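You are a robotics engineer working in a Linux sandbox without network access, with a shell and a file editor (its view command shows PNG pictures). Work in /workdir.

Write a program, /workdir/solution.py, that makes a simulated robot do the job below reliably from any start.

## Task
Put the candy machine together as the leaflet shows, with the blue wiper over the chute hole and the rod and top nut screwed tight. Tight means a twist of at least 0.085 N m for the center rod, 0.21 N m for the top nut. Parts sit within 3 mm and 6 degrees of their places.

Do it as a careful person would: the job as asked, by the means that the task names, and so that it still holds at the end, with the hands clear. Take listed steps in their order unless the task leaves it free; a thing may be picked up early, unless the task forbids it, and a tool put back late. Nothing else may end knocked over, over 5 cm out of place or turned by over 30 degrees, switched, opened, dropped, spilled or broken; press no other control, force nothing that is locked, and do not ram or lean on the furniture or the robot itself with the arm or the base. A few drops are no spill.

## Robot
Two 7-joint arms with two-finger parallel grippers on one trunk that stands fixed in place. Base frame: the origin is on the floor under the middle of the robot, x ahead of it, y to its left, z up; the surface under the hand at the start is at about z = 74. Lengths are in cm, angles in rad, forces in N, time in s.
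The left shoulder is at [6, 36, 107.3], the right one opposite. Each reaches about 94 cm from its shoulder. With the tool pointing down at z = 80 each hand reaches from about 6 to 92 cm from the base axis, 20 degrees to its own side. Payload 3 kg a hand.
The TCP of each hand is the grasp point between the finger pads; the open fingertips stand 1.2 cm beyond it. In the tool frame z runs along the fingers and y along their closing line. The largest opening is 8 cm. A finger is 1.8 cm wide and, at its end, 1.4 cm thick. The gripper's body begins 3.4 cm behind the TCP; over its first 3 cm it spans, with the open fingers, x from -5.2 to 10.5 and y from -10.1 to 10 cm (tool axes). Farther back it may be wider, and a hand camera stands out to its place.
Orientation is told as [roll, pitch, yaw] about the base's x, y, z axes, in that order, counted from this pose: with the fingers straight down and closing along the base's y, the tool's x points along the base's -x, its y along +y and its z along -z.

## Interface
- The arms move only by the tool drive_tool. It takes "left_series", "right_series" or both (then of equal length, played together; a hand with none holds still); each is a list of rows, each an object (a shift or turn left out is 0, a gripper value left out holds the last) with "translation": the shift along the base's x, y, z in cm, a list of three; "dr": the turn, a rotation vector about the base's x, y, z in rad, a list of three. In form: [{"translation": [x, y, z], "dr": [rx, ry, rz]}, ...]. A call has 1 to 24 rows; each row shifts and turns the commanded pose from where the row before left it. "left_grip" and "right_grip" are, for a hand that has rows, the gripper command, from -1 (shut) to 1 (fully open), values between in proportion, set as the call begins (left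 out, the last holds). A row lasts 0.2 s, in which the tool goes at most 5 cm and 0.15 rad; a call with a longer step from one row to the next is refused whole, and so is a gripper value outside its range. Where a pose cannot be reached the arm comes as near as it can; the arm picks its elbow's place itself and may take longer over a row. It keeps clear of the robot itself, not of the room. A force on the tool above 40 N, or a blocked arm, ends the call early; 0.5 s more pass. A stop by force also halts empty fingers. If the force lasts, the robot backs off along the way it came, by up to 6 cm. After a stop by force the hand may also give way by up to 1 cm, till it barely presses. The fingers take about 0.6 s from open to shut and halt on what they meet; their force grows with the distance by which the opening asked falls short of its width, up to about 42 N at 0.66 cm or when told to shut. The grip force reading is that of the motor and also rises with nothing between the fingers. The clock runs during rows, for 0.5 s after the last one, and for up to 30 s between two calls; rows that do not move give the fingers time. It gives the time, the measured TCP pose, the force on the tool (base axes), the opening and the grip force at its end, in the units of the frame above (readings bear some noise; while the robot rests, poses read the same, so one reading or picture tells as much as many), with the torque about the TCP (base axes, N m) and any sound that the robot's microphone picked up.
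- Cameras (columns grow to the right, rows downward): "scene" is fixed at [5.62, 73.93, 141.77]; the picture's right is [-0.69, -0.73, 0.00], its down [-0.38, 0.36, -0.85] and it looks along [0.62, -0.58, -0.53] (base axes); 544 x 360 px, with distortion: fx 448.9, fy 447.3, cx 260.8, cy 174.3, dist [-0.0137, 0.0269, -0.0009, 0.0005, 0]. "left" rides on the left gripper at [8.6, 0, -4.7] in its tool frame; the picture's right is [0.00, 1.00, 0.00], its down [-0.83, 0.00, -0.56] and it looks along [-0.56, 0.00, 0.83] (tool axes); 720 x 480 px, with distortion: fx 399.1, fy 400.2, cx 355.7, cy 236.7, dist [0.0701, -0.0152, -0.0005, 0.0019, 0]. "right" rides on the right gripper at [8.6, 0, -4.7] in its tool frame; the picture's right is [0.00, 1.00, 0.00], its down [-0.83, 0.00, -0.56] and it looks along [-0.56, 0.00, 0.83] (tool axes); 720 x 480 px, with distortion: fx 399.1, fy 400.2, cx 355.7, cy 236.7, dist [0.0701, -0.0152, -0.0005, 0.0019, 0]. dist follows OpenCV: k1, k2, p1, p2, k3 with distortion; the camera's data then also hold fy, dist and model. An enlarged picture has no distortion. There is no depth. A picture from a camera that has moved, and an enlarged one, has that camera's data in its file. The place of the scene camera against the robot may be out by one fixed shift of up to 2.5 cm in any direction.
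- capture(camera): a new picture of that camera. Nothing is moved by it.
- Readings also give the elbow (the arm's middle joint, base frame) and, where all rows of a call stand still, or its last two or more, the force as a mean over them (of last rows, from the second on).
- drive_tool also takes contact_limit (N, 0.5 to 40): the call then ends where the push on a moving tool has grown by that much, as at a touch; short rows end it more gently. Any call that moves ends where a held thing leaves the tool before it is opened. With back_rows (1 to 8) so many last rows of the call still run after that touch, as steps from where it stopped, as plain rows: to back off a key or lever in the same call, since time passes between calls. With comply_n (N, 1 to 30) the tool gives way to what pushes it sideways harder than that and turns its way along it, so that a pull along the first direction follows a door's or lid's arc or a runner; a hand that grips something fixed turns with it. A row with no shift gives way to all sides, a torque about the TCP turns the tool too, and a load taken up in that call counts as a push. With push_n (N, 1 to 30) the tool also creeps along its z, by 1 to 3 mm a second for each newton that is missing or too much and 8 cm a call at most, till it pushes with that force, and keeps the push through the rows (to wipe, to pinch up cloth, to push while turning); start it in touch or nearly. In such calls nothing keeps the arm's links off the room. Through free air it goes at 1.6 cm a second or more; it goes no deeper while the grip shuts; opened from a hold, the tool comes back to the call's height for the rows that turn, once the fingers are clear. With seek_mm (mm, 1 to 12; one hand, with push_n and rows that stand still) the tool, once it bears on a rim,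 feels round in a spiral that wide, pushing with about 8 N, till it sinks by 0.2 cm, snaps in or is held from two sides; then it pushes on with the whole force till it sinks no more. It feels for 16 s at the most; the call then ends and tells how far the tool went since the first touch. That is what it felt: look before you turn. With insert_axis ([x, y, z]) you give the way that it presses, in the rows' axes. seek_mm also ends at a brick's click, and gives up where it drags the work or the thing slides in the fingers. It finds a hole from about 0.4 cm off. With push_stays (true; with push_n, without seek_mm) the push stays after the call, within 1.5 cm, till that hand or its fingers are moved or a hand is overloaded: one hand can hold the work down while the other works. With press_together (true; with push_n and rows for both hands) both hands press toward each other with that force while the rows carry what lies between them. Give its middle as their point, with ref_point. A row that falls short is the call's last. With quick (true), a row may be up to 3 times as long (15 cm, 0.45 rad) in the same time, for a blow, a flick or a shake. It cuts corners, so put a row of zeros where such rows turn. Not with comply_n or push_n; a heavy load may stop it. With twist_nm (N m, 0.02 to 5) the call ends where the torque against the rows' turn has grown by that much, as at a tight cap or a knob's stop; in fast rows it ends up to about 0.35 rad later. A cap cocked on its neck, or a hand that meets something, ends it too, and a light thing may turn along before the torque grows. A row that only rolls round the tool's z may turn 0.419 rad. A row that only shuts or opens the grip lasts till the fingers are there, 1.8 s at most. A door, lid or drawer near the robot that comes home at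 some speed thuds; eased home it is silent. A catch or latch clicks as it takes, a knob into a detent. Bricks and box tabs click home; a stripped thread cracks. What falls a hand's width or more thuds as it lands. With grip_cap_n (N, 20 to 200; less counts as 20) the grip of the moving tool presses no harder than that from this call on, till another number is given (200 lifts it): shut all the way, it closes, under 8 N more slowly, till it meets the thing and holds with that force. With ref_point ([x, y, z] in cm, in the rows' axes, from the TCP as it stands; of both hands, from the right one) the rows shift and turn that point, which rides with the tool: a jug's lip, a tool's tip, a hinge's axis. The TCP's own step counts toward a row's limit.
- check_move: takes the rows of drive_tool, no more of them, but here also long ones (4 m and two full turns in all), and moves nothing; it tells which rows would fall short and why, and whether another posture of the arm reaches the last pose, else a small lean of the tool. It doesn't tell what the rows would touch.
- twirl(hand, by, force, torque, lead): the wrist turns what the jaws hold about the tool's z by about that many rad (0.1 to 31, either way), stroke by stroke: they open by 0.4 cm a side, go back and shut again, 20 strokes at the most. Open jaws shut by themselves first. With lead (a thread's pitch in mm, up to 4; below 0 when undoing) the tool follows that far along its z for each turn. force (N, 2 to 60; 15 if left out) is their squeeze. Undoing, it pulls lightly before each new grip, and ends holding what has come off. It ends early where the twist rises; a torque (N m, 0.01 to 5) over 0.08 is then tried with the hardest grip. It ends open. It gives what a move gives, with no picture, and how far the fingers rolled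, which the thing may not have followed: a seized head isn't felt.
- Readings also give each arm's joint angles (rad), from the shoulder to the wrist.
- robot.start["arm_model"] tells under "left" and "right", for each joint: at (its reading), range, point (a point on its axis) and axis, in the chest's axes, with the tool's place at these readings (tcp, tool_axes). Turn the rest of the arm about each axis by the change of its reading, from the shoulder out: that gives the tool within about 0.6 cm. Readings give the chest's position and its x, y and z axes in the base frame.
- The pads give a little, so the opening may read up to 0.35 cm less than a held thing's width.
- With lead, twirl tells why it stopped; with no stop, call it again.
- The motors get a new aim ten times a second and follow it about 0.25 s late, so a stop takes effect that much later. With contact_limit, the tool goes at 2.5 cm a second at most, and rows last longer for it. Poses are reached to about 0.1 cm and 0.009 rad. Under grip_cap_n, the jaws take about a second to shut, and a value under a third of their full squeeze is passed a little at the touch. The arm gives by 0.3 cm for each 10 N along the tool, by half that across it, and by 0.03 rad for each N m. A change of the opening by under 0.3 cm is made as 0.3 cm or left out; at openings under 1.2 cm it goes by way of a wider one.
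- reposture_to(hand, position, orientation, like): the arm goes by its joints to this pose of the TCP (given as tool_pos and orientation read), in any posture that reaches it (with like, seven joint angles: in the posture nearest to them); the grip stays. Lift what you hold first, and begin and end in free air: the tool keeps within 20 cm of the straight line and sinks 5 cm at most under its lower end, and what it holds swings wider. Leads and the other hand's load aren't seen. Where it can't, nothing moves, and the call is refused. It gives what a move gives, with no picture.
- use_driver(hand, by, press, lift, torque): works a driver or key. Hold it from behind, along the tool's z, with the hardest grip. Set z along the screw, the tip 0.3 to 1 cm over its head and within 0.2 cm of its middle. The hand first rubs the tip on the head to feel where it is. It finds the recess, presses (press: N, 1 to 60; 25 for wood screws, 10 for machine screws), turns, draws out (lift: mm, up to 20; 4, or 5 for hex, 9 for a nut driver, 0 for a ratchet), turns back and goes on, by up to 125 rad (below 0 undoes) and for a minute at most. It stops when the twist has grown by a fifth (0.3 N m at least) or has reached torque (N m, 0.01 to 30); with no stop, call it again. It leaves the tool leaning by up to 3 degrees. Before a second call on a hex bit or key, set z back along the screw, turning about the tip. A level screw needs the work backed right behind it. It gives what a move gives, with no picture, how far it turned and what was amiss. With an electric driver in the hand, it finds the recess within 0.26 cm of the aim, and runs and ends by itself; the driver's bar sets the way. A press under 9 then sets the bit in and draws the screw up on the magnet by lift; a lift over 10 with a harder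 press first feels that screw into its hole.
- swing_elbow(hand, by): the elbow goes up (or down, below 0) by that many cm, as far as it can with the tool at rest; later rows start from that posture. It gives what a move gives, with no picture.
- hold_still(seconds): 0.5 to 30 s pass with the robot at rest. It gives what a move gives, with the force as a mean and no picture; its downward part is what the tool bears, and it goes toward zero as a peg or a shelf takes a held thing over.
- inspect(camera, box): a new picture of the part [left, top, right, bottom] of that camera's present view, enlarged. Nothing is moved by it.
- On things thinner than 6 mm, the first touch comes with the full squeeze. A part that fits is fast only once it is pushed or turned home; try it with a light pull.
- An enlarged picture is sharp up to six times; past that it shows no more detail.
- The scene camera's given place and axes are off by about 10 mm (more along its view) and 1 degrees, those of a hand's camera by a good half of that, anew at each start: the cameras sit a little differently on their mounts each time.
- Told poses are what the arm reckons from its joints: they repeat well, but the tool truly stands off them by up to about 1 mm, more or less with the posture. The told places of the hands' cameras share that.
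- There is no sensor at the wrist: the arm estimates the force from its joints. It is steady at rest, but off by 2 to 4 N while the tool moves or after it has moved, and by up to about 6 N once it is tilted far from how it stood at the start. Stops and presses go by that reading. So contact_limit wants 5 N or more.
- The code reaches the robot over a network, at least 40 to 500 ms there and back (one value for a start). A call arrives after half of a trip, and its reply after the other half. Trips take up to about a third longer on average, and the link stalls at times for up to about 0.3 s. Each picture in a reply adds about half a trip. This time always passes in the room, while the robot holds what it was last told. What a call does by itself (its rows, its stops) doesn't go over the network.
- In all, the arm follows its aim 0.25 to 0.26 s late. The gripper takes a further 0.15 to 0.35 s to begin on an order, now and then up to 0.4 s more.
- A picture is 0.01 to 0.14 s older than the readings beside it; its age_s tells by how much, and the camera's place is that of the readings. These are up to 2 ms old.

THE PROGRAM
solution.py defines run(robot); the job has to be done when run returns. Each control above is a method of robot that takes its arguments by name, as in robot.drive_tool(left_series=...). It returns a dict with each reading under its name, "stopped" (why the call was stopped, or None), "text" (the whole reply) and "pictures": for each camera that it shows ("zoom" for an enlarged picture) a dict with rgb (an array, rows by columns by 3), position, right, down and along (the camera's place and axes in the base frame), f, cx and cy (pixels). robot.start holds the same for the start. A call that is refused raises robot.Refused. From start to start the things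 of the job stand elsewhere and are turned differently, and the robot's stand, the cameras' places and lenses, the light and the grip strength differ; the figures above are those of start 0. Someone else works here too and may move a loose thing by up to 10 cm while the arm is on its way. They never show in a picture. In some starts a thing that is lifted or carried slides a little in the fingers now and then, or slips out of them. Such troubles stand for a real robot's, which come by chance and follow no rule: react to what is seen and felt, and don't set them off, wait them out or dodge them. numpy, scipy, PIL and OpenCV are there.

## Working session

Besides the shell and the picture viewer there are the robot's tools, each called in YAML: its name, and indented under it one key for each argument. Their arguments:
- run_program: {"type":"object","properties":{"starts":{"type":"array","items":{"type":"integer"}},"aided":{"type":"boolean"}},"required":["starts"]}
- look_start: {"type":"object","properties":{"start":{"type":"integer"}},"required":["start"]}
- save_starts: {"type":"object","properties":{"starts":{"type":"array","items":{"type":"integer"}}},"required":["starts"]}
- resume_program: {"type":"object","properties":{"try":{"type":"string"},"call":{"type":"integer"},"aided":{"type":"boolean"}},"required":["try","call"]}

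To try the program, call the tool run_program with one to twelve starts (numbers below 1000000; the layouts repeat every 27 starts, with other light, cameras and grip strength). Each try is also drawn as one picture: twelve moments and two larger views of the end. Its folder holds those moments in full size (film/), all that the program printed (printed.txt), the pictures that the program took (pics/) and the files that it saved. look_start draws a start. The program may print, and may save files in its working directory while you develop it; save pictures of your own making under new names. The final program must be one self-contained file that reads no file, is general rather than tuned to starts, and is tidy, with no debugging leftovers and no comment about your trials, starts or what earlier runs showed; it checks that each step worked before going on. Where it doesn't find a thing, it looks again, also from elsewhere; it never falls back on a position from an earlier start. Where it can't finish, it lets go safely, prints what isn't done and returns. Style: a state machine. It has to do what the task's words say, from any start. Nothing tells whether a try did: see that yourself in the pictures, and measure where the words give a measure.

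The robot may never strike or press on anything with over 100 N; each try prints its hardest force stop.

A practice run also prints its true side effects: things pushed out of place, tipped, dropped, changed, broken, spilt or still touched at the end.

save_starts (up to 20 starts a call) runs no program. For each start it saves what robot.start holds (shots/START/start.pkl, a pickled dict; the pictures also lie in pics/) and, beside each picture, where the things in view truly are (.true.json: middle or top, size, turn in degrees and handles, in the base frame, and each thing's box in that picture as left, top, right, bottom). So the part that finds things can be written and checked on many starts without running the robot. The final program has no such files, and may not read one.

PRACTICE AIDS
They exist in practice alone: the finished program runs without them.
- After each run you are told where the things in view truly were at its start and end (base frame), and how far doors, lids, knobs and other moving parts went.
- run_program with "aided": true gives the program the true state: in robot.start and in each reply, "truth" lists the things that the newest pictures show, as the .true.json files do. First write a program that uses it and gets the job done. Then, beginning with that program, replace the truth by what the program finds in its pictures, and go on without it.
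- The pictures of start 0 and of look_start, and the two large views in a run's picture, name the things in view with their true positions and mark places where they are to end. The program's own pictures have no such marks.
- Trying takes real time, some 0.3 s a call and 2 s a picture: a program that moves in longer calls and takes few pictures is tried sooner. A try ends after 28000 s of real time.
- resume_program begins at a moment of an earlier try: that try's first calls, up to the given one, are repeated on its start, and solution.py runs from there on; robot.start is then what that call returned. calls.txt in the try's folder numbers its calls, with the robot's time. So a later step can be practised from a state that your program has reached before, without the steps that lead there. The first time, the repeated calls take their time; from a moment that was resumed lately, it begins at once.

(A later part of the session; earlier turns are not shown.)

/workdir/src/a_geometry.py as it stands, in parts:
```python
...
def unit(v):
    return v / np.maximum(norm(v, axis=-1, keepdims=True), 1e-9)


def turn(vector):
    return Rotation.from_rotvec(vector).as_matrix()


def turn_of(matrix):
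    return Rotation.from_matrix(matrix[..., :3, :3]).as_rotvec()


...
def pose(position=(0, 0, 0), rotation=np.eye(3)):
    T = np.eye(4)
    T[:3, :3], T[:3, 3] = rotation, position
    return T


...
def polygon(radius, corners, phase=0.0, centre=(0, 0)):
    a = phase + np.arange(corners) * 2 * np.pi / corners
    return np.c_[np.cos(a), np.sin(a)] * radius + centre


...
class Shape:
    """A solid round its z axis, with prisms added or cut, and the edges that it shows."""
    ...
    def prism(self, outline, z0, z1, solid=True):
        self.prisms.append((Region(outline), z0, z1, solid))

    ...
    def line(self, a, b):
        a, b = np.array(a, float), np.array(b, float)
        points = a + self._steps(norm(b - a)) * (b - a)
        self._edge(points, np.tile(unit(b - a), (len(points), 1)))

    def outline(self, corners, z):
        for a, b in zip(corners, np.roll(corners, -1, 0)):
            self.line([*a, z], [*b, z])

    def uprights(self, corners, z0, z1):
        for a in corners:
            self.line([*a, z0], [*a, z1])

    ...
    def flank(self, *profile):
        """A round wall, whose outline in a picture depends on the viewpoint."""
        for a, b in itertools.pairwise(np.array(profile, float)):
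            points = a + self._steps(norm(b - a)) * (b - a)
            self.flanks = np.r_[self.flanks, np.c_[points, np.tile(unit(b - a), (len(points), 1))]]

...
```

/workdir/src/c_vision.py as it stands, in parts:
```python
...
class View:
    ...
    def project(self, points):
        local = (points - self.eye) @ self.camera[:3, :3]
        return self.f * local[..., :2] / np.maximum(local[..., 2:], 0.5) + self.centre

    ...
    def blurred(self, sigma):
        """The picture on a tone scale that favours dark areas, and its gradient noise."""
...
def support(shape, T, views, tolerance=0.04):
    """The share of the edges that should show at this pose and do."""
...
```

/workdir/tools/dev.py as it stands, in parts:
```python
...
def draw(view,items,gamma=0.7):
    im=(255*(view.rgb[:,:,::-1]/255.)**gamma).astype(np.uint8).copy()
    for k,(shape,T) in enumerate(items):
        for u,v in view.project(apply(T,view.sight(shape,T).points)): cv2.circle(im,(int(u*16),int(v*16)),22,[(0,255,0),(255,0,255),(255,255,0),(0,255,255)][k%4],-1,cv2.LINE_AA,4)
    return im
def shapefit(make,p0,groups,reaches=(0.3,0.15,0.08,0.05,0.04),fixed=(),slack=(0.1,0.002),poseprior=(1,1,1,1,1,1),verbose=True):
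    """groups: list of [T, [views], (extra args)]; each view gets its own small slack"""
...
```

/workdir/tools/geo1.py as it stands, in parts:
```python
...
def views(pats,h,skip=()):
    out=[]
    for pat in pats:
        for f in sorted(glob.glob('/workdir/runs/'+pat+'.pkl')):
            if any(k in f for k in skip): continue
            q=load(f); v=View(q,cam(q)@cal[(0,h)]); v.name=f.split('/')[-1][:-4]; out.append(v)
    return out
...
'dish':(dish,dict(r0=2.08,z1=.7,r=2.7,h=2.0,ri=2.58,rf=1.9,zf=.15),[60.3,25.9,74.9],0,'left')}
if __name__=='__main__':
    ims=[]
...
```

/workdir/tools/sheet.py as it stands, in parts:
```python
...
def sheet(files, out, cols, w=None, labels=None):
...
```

View /tmp/b.png

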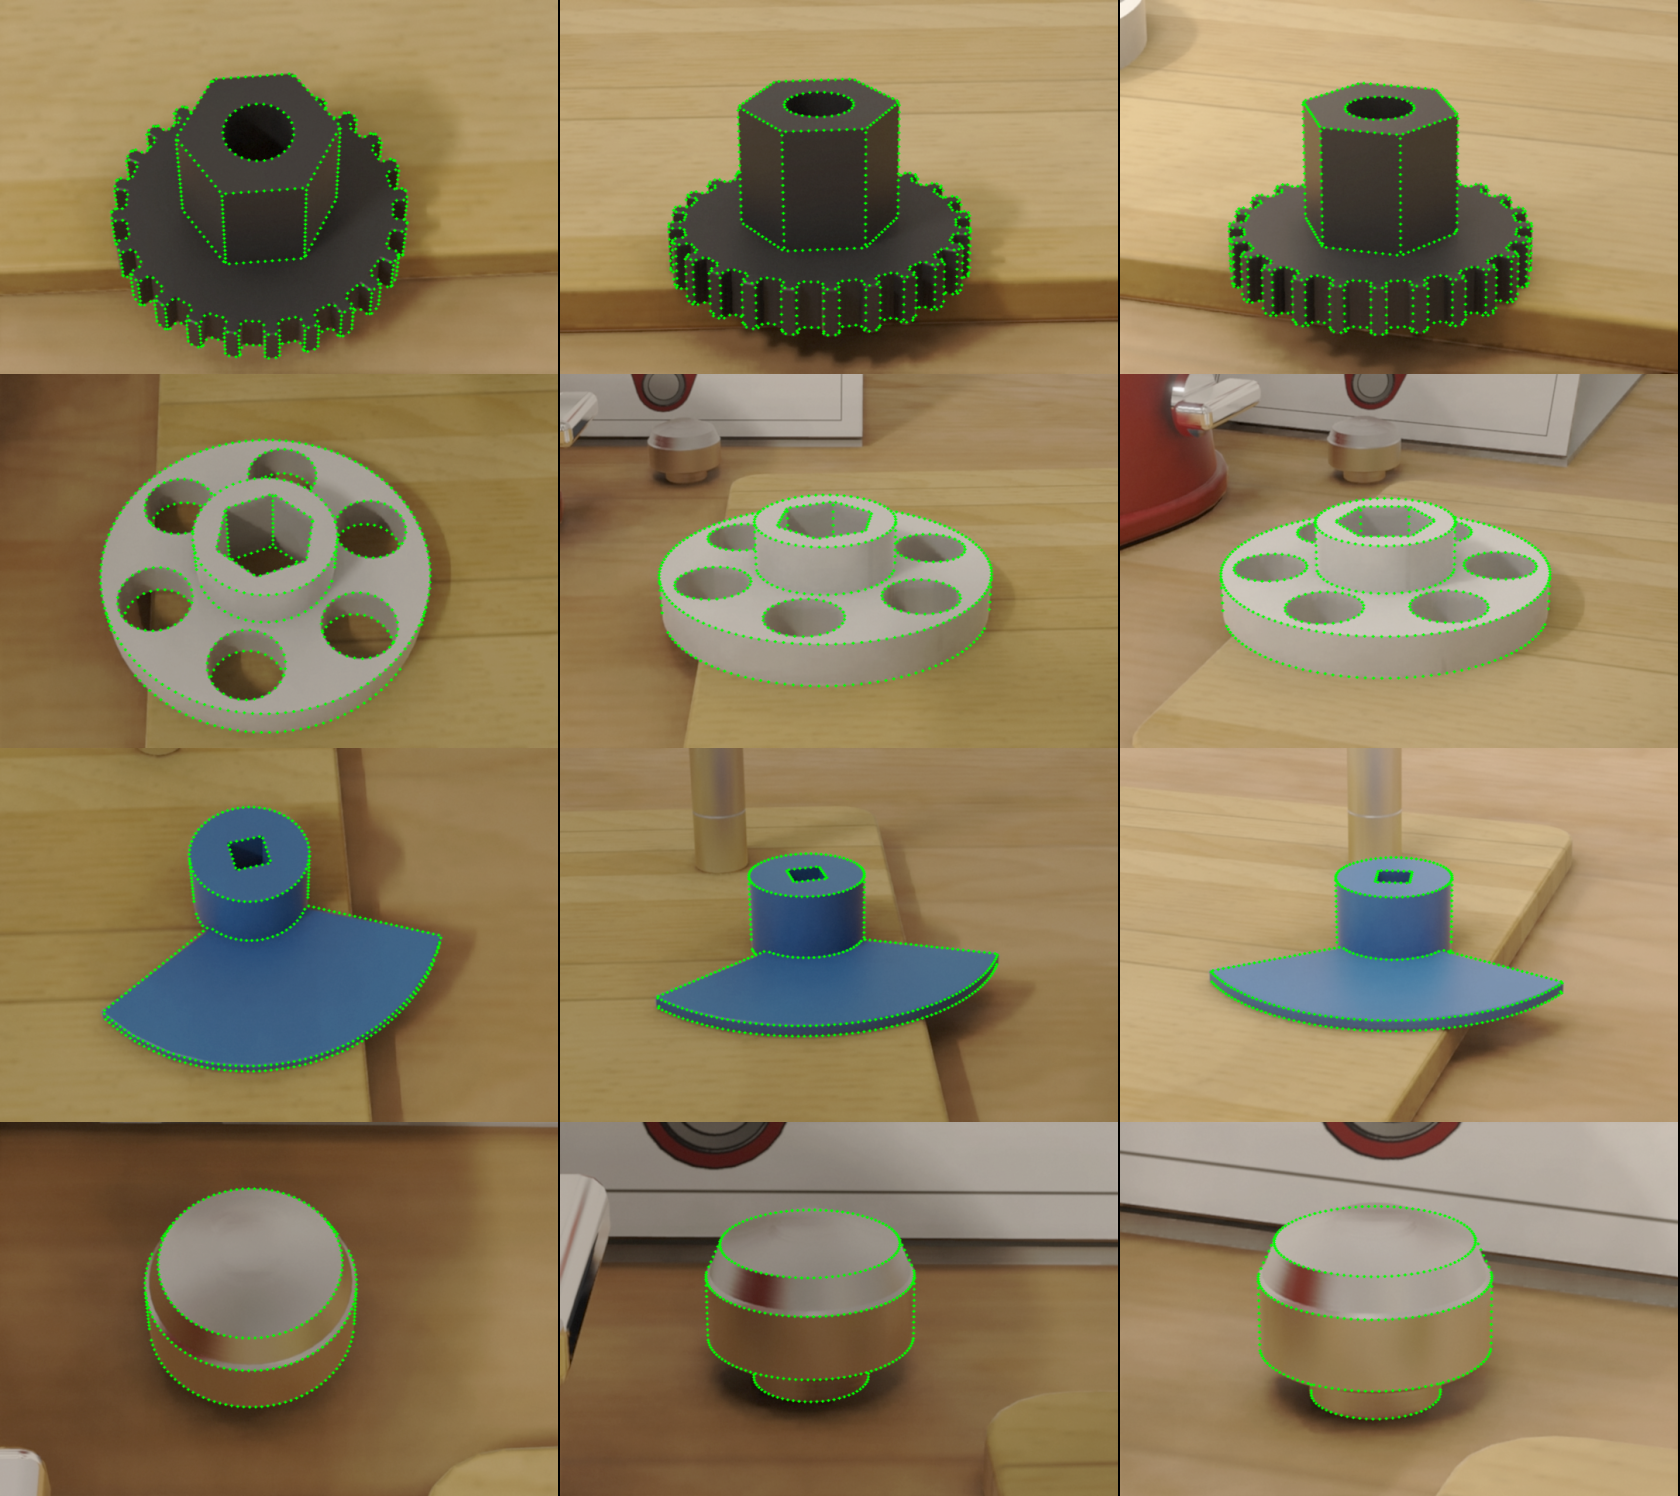

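View /tmp/a.png

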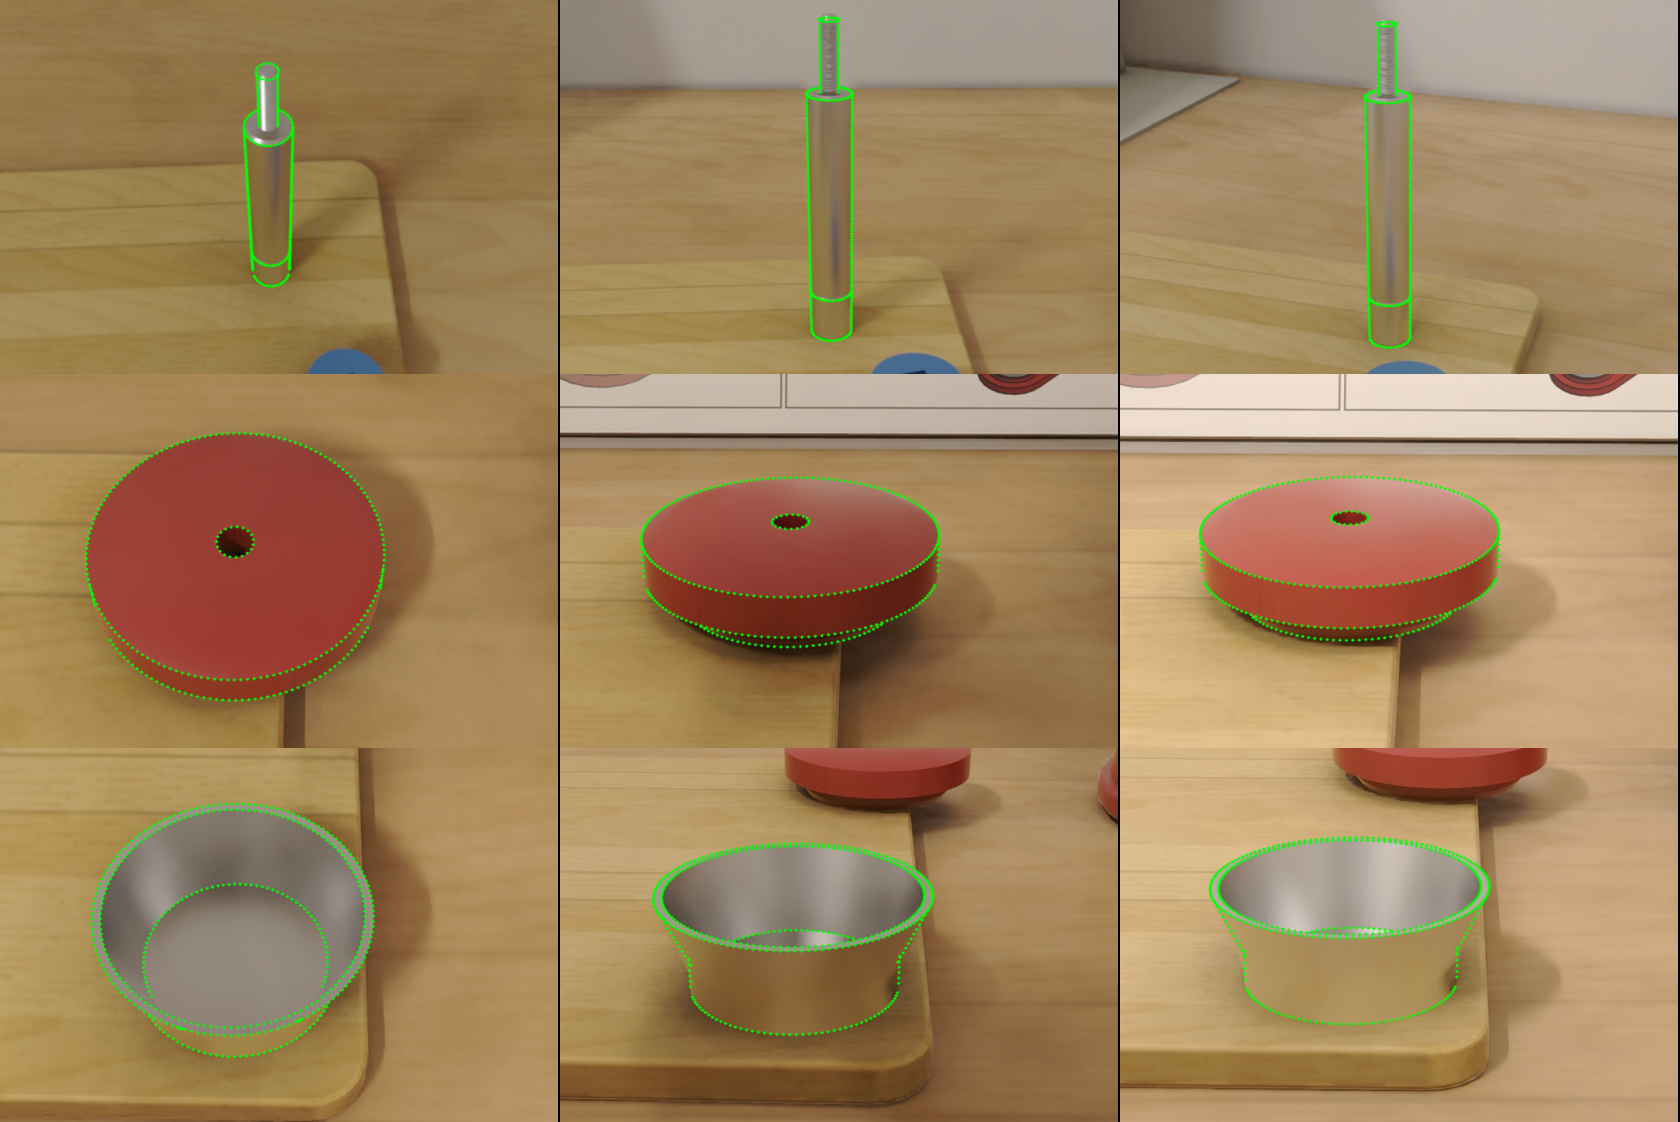

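```bash
cd /workdir
cd tools; cat > geo2.py <<'EOF'
from geo1 import *
def rzmap(vs,c,rs,zs,name):
    out=np.zeros((len(zs),len(rs)))
    a=np.linspace(0,2*np.pi,90,endpoint=False)
    for v in vs:
        tones,noise=v.blurred(1.2); gx,gy=(cv2.Sobel(tones,cv2.CV_32F,*d)/8 for d in((1,0),(0,1)))
        for i,z in enumerate(zs):
            P=np.stack([c[0]+rs[:,None]*np.cos(a),c[1]+rs[:,None]*np.sin(a),z+0*rs[:,None]*a],-1); Tn=np.stack([-np.sin(a),np.cos(a),0*a],-1)
            px=v.project(P); t=unit(v.project(P+.01*Tn)-px); m=px.astype(np.float32)
            X=cv2.remap(gx,m,None,1); Y=cv2.remap(gy,m,None,1)
            e=np.maximum(norm(X*t[...,1:]-Y*t[...,:1],axis=-1)-2*norm(X*t[...,:1]+Y*t[...,1:],axis=-1),0)
            out[i]+=(e/(e+6*noise)).mean(1)
    out=out/out.max(); im=cv2.applyColorMap((255*out[::-1]).astype(np.uint8),cv2.COLORMAP_INFERNO); im=cv2.resize(im,None,fx=3,fy=3)
    from scipy.ndimage import maximum_filter
    pk=np.argwhere((out==maximum_filter(out,7))&(out>0.5)); print(name,[(round(rs[j],2),round(zs[i],2),round(out[i,j],2)) for i,j in pk.tolist()].__repr__().replace('np.float64',''))
    return im
if __name__=='__main__':
    vs=views(['004_start0/base_[ab]','005_start0/base[0-5]'],'left')
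    a=rzmap(vs,(74,10.2),np.arange(0.1,6.8,.025),np.arange(79.5,87.5,.025),'base')
    vs=views(['004_start0/globe_[abc]','005_start0/globe[01]'],'left')
    b=rzmap(vs,(73.5,50.7),np.arange(0.1,6.8,.04),np.arange(74,86.8,.04),'globe')
    vs=views(['004_start0/base_c','005_start0/seat[01]','005_start0/side0'],'left')
    for x in (64.0,64.2,64.4,64.6,64.8): c=rzmap(vs,(x,10.2),np.arange(1.5,3.6,.025),np.arange(74,76.5,.025),f'seat{x}')
    cv2.imwrite('/tmp/a.png',np.hstack([a,b]))
EOF
python3 geo2.py
```

```text
base [((5.62), (83.23), (0.67)), ((5.42), (83.35), (0.82)), ((4.55), (83.55), (0.86)), ((5.27), (83.58), (0.78)), ((5.65), (83.95), (0.54)), ((0.45), (83.98), (0.65)), ((5.85), (84.0), (0.53)), ((5.32), (84.05), (1.0)), ((0.57), (84.08), (0.61)), ((5.2), (84.15), (0.98)), ((5.72), (84.25), (0.67)), ((5.5), (84.4), (0.74)), ((0.25), (86.93), (0.5))]
globe [((5.1), (74.44), (0.6)), ((5.02), (74.72), (0.68)), ((4.78), (74.8), (0.63)), ((5.02), (75.56), (0.59)), ((6.22), (77.36), (0.54)), ((6.18), (77.84), (0.58)), ((6.42), (77.96), (0.58)), ((6.58), (78.4), (0.67)), ((6.34), (78.6), (0.63)), ((6.62), (78.64), (0.69)), ((6.26), (79.0), (0.68)), ((6.5), (79.12), (0.72)), ((6.42), (79.6), (0.8)), ((6.38), (79.8), (0.79)), ((6.62), (79.96), (0.67)), ((6.34), (80.0), (0.79)), ((6.5), (80.28), (0.68)), ((6.26), (80.52), (0.75)), ((6.18), (80.72), (0.75)), ((5.94), (81.0), (0.74)), ((5.94), (81.28), (0.78)), ((5.86), (81.56), (0.79)), ((5.58), (82.24), (0.63)), ((5.18), (82.64), (0.52)), ((4.34), (83.44), (0.51)), ((4.1), (83.6), (0.52)), ((2.7), (83.88), (0.59)), ((2.54), (84.2), (0.64)), ((2.38), (84.24), (0.62)), ((2.78), (84.4), (0.67)), ((2.58), (84.6), (0.58)), ((2.82), (84.72), (0.59)), ((2.66), (84.92), (0.61)), ((2.62), (85.16), (0.64)), ((2.38), (85.52), (0.58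)), ((2.58), (85.72), (0.6)), ((2.54), (86.04), (1.0))]
seat64.0 [((2.97), (74.58), (0.84)), ((3.07), (74.78), (0.89)), ((2.82), (74.83), (0.91)), ((2.92), (75.03), (1.0)), ((3.15), (75.05), (0.87)), ((3.02), (75.23), (0.94)), ((3.25), (75.23), (0.79)), ((1.8), (75.28), (0.64)), ((2.32), (75.48), (0.85)), ((3.07), (75.5), (0.84)), ((2.17), (75.6), (0.89)), ((1.97), (75.68), (0.84)), ((2.47), (75.68), (0.93)), ((2.02), (75.8), (0.86)), ((2.27), (75.83), (0.9)), ((2.57), (75.88), (0.72)), ((2.8), (75.88), (0.55)), ((2.12), (76.05), (0.85)), ((2.7), (76.08), (0.61)), ((2.42), (76.1), (0.69)), ((2.57), (76.2), (0.56)), ((2.42), (76.4), (0.6))]
seat64.2 [((3.12), (74.45), (0.78)), ((2.77), (74.63), (0.73)), ((2.95), (74.7), (0.81)), ((3.2), (74.7), (0.76)), ((3.07), (74.93), (0.88)), ((3.15), (75.1), (0.85)), ((2.4), (75.15), (0.88)), ((1.97), (75.25), (0.7)), ((2.47), (75.38), (0.86)), ((2.27), (75.4), (0.92)), ((2.1), (75.55), (0.94)), ((2.35), (75.58), (1.0)), ((2.6), (75.58), (0.8)), ((2.67), (75.75), (0.69)), ((2.45), (75.78), (0.8)), ((2.6), (75.98), (0.64)), ((2.42), (76.1), (0.6))]
seat64.4 [((3.17), (74.13), (0.67)), ((3.25), (74.33), (0.71)), ((2.92), (74.45), (0.65)), ((3.07), (74.65), (0.67)), ((2.42), (74.85), (0.76)), ((3.25), (74.88), (0.73)), ((3.12), (75.0), (0.67)), ((2.52), (75.03), (0.79)), ((2.27), (75.08), (0.75)), ((2.12), (75.15), (0.83)), ((2.4), (75.28), (0.92)), ((2.62), (75.28), (0.65)), ((2.8), (75.28), (0.59)), ((2.25), (75.43), (1.0)), ((2.47), (75.48), (0.8)), ((2.57), (75.65), (0.78)), ((2.32), (75.68), (0.77)), ((2.42), (75.88), (0.57))]
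seat64.6 [((3.07), (74.0), (0.55)), ((3.3), (74.05), (0.67)), ((2.92), (74.3), (0.59)), ((3.42), (74.35), (0.7)), ((2.77), (74.43), (0.55)), ((3.05), (74.45), (0.65)), ((2.45), (74.53), (0.63)), ((3.15), (74.58), (0.69)), ((2.35), (74.73), (0.72)), ((2.52), (74.73), (0.76)), ((3.4), (74.88), (0.64)), ((2.65), (74.95), (0.84)), ((2.17), (74.98), (0.95)), ((2.52), (75.13), (0.72)), ((2.75), (75.13), (0.8)), ((2.02), (75.15), (0.73)), ((2.3), (75.18), (1.0)), ((2.35), (75.43), (0.84)), ((2.62), (75.43), (0.82)), ((2.47), (75.55), (0.75))]
seat64.8 [((2.67), (74.0), (0.53)), ((3.22), (74.0), (0.66)), ((3.42), (74.0), (0.69)), ((3.45), (74.1), (0.69)), ((3.07), (74.15), (0.65)), ((3.3), (74.2), (0.61)), ((3.17), (74.4), (0.74)), ((3.0), (74.55), (0.61)), ((3.4), (74.58), (0.59)), ((2.45), (74.65), (0.92)), ((3.55), (74.85), (0.65)), ((2.57), (74.9), (0.85)), ((2.27), (74.95), (0.97)), ((2.37), (75.08), (1.0)), ((2.52), (75.23), (0.97)), ((2.1), (75.5), (0.55)), ((2.87), (75.53), (0.56))]
```

View /tmp/a.png

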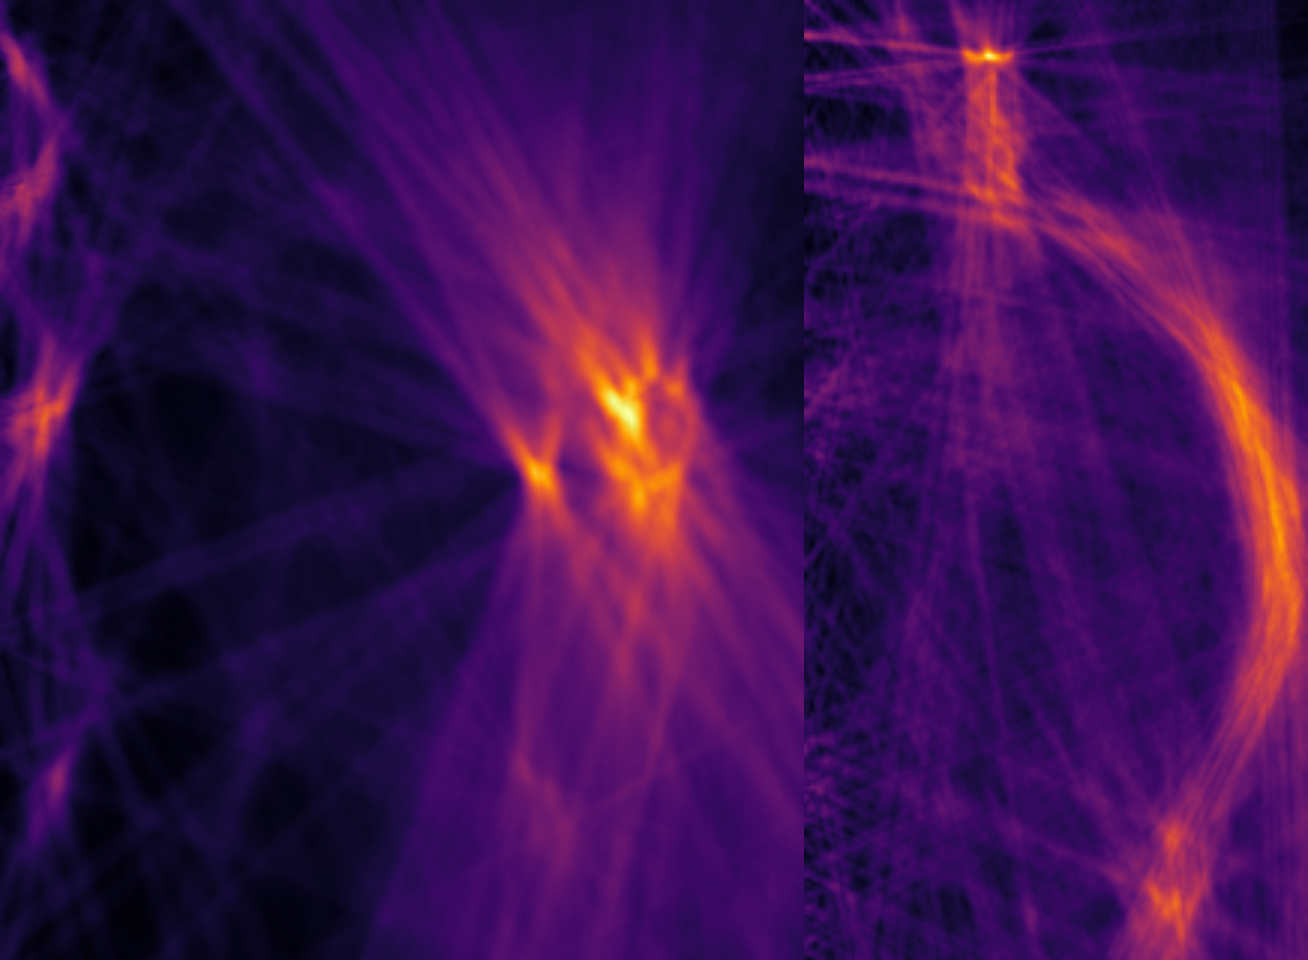

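```bash
cd /workdir/tools; cat > geo3.py <<'EOF'
from geo1 import *
def base(p):
    prof=[(0,0),(6.2,0),(6.2,p['zp']),(5.9,p['zp']),(5.4,7.5),(p['ro'],p['zb']),(p['ro'],p['zt']),(p['ri'],p['zt']),(p['ri'],p['zl']),(p['rw'],p['zl']),(p['rw'],p['zf']),(p['rp'],p['zf']),(p['rp'],p['zs']),(p['rs'],p['zs']),(p['rs'],p['h']-.15),(p['rt'],p['h']),(0,p['h'])]
    s=Shape(9,13.1,prof,0.2,True)
    s.rim(p['ro'],p['zb']); s.rim(p['ro'],p['zt']); s.rim(p['ri'],p['zt']); s.rim(p['ri'],p['zl']); s.rim(p['rw'],p['zl']); s.rim(p['rw'],p['zf'])
    s.spacing=0.1
    s.rim(p['hr'],p['zf'],(p['hx'],0))
    s.rim(p['rp'],p['zs']); s.flank((p['rp'],p['zs']-1.5),(p['rp'],p['zs'])); s.flank((p['rs'],p['zq']+.1),(p['rs'],p['h']-.2)); s.rim(p['rt'],p['h'])
    sq=polygon(p['sq']/np.sqrt(2),4,np.pi/4); s.prism(sq,p['zs'],p['zq']); s.outline(sq,p['zq']); s.uprights(sq,p['zs'],p['zq'])
    s.spacing=0.15
    c=(p['sx'],0); s.prism(polygon(p['so'],32,0,c),0,p['sz']); s.prism(polygon(p['si'],32,0,c),p['zp'],2,False)
    s.rim(p['so'],p['sz'],c); s.rim(p['si'],p['sz'],c); s.rim(p['so'],p['zp'],c); s.rim(p['si'],p['zp'],c)
    s.rim(p['pr'],p['pz'],c,(-1.2,1.2))
    s.prism(box(5,p['cx'],-p['cw'],p['cw']),p['c0'],p['c1'])
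    for k in (1,-1): s.line([p['cx'],k*p['cw'],p['c0']],[p['cx'],k*p['cw'],p['c1']]); s.line([5.7,k*p['cw'],p['c1']],[p['cx'],k*p['cw'],p['c1']])
    for z in (p['c0'],p['c1']): s.line([p['cx'],-p['cw'],z],[p['cx'],p['cw'],z])
    return s
pb=dict(zp=0.8,ro=5.7,zb=9.45,zt=10.15,ri=5.3,zl=9.55,rw=4.55,zf=6.9,rp=.48,zs=10.0,rs=.29,h=13.1,rt=.18,hr=1.1,hx=3.1,zq=11.9,sq=.7,sx=9.6,so=2.55,si=2.22,sz=1.3,pr=3.25,pz=0.1,cx=6.8,cw=1.7,c0=3.4,c1=5.8)
def globe(p):
    zs=np.linspace(p['z1']+.15,p['z2']-.1,14); arc=[(p['R']*np.sqrt(1-((z-p['zc'])/p['Rz'])**2),z) for z in zs]
    s=Shape(6.6,11.2,None,0.2)
    s.flank(*arc); s.flank((p['rn'],p['z2']+.2),(p['rn'],p['h'])); s.flank((p['rk'],0),(p['rk'],p['z1']-.1))
    s.rim(p['rn'],p['h']); s.rim(p['ri'],p['h']); s.rim(p['rk'],0)
    return s
pg=dict(z1=.8,z2=9.8,R=6.6,Rz=6.0,zc=4.4,rn=2.62,h=11.15,ri=2.38,rk=5.15)
if __name__=='__main__':
    vs=views(['004_start0/base_[abc]','005_start0/base[0-5]','005_start0/post[01]','005_start0/seat[01]','005_start0/side0'],'left')
    p,Ts,res,D=shapefit(base,pb,[[pose([74,10.2,74],turn(UP*np.pi)),vs]],reaches=(.5,.4,.3,.2,.15,.08,.05,.04),poseprior=(1,1,.001,.002,.002,.3))
    print(Ts[0][:3,3],np.degrees(turn_of(Ts[0])),[round(support(s,T,[v]),2) for v,s,T in res],abs(D[:,:3]).max())
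    ims=[draw(v,[(s,T)])[::-1,::-1].copy() for v,s,T in [res[i] for i in (1,6,8,10,12,13)]]
    pickle.dump(p,open('/tmp/base.pkl','wb'))
    vs=views(['004_start0/globe_[abc]','005_start0/globe[01]'],'left')
    p,Ts,res,D=shapefit(globe,pg,[[pose([73.5,50.7,74.92]),vs]],reaches=(.3,.2,.15,.08,.08),poseprior=(1,1,.001,.002,.002,.3),fixed=('z1','z2'))
    print(Ts[0][:3,3],np.degrees(turn_of(Ts[0])),[round(support(s,T,[v]),2) for v,s,T in res],abs(D[:,:3]).max())
    ims+=[draw(v,[(s,T)])[::-1,::-1].copy() for v,s,T in [res[i] for i in (0,1,3)]]
    sheet(ims,'/tmp/a.png',3,600)
EOF
python3 geo3.py
```

```text
zp=0.967(0.018) ro=5.701(0.004) zb=9.557(0.014) zt=10.097(0.014) ri=5.284(0.003) zl=9.566(0.014) rw=4.583(0.003) zf=6.973(0.015) rp=0.506(0.001) zs=10.073(0.014) rs=0.315(0.002) h=12.921(0.013) rt=0.311(0.002) hr=1.039(0.001) hx=3.102(0.003) zq=11.902(0.013) sq=0.685(0.002) sx=9.412(0.006) so=2.597(0.002) si=2.237(0.002) sz=1.306(0.018) pr=3.360(0.003) pz=0.319(0.019) cx=6.391(0.005) cw=1.608(0.003) c0=3.446(0.017) c1=5.488(0.017)
[73.936 10.133 74.   ] [  0.048   0.004 179.976] [0.75, 0.83, 0.77, 0.77, 0.81, 0.8, 0.76, 0.79, 0.7, 0.77, 0.84, 0.82, 0.78, 0.72] 0.04826732145289834
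R=6.515(0.005) Rz=5.711(0.010) zc=4.412(0.010) rn=2.699(0.002) h=11.152(0.009) ri=2.393(0.003) rk=5.179(0.004)
[73.448 50.534 74.92 ] [-0.07   0.058 12.043] [0.64, 0.56, 0.74, 0.59, 0.72] 0.03498625579777281
```

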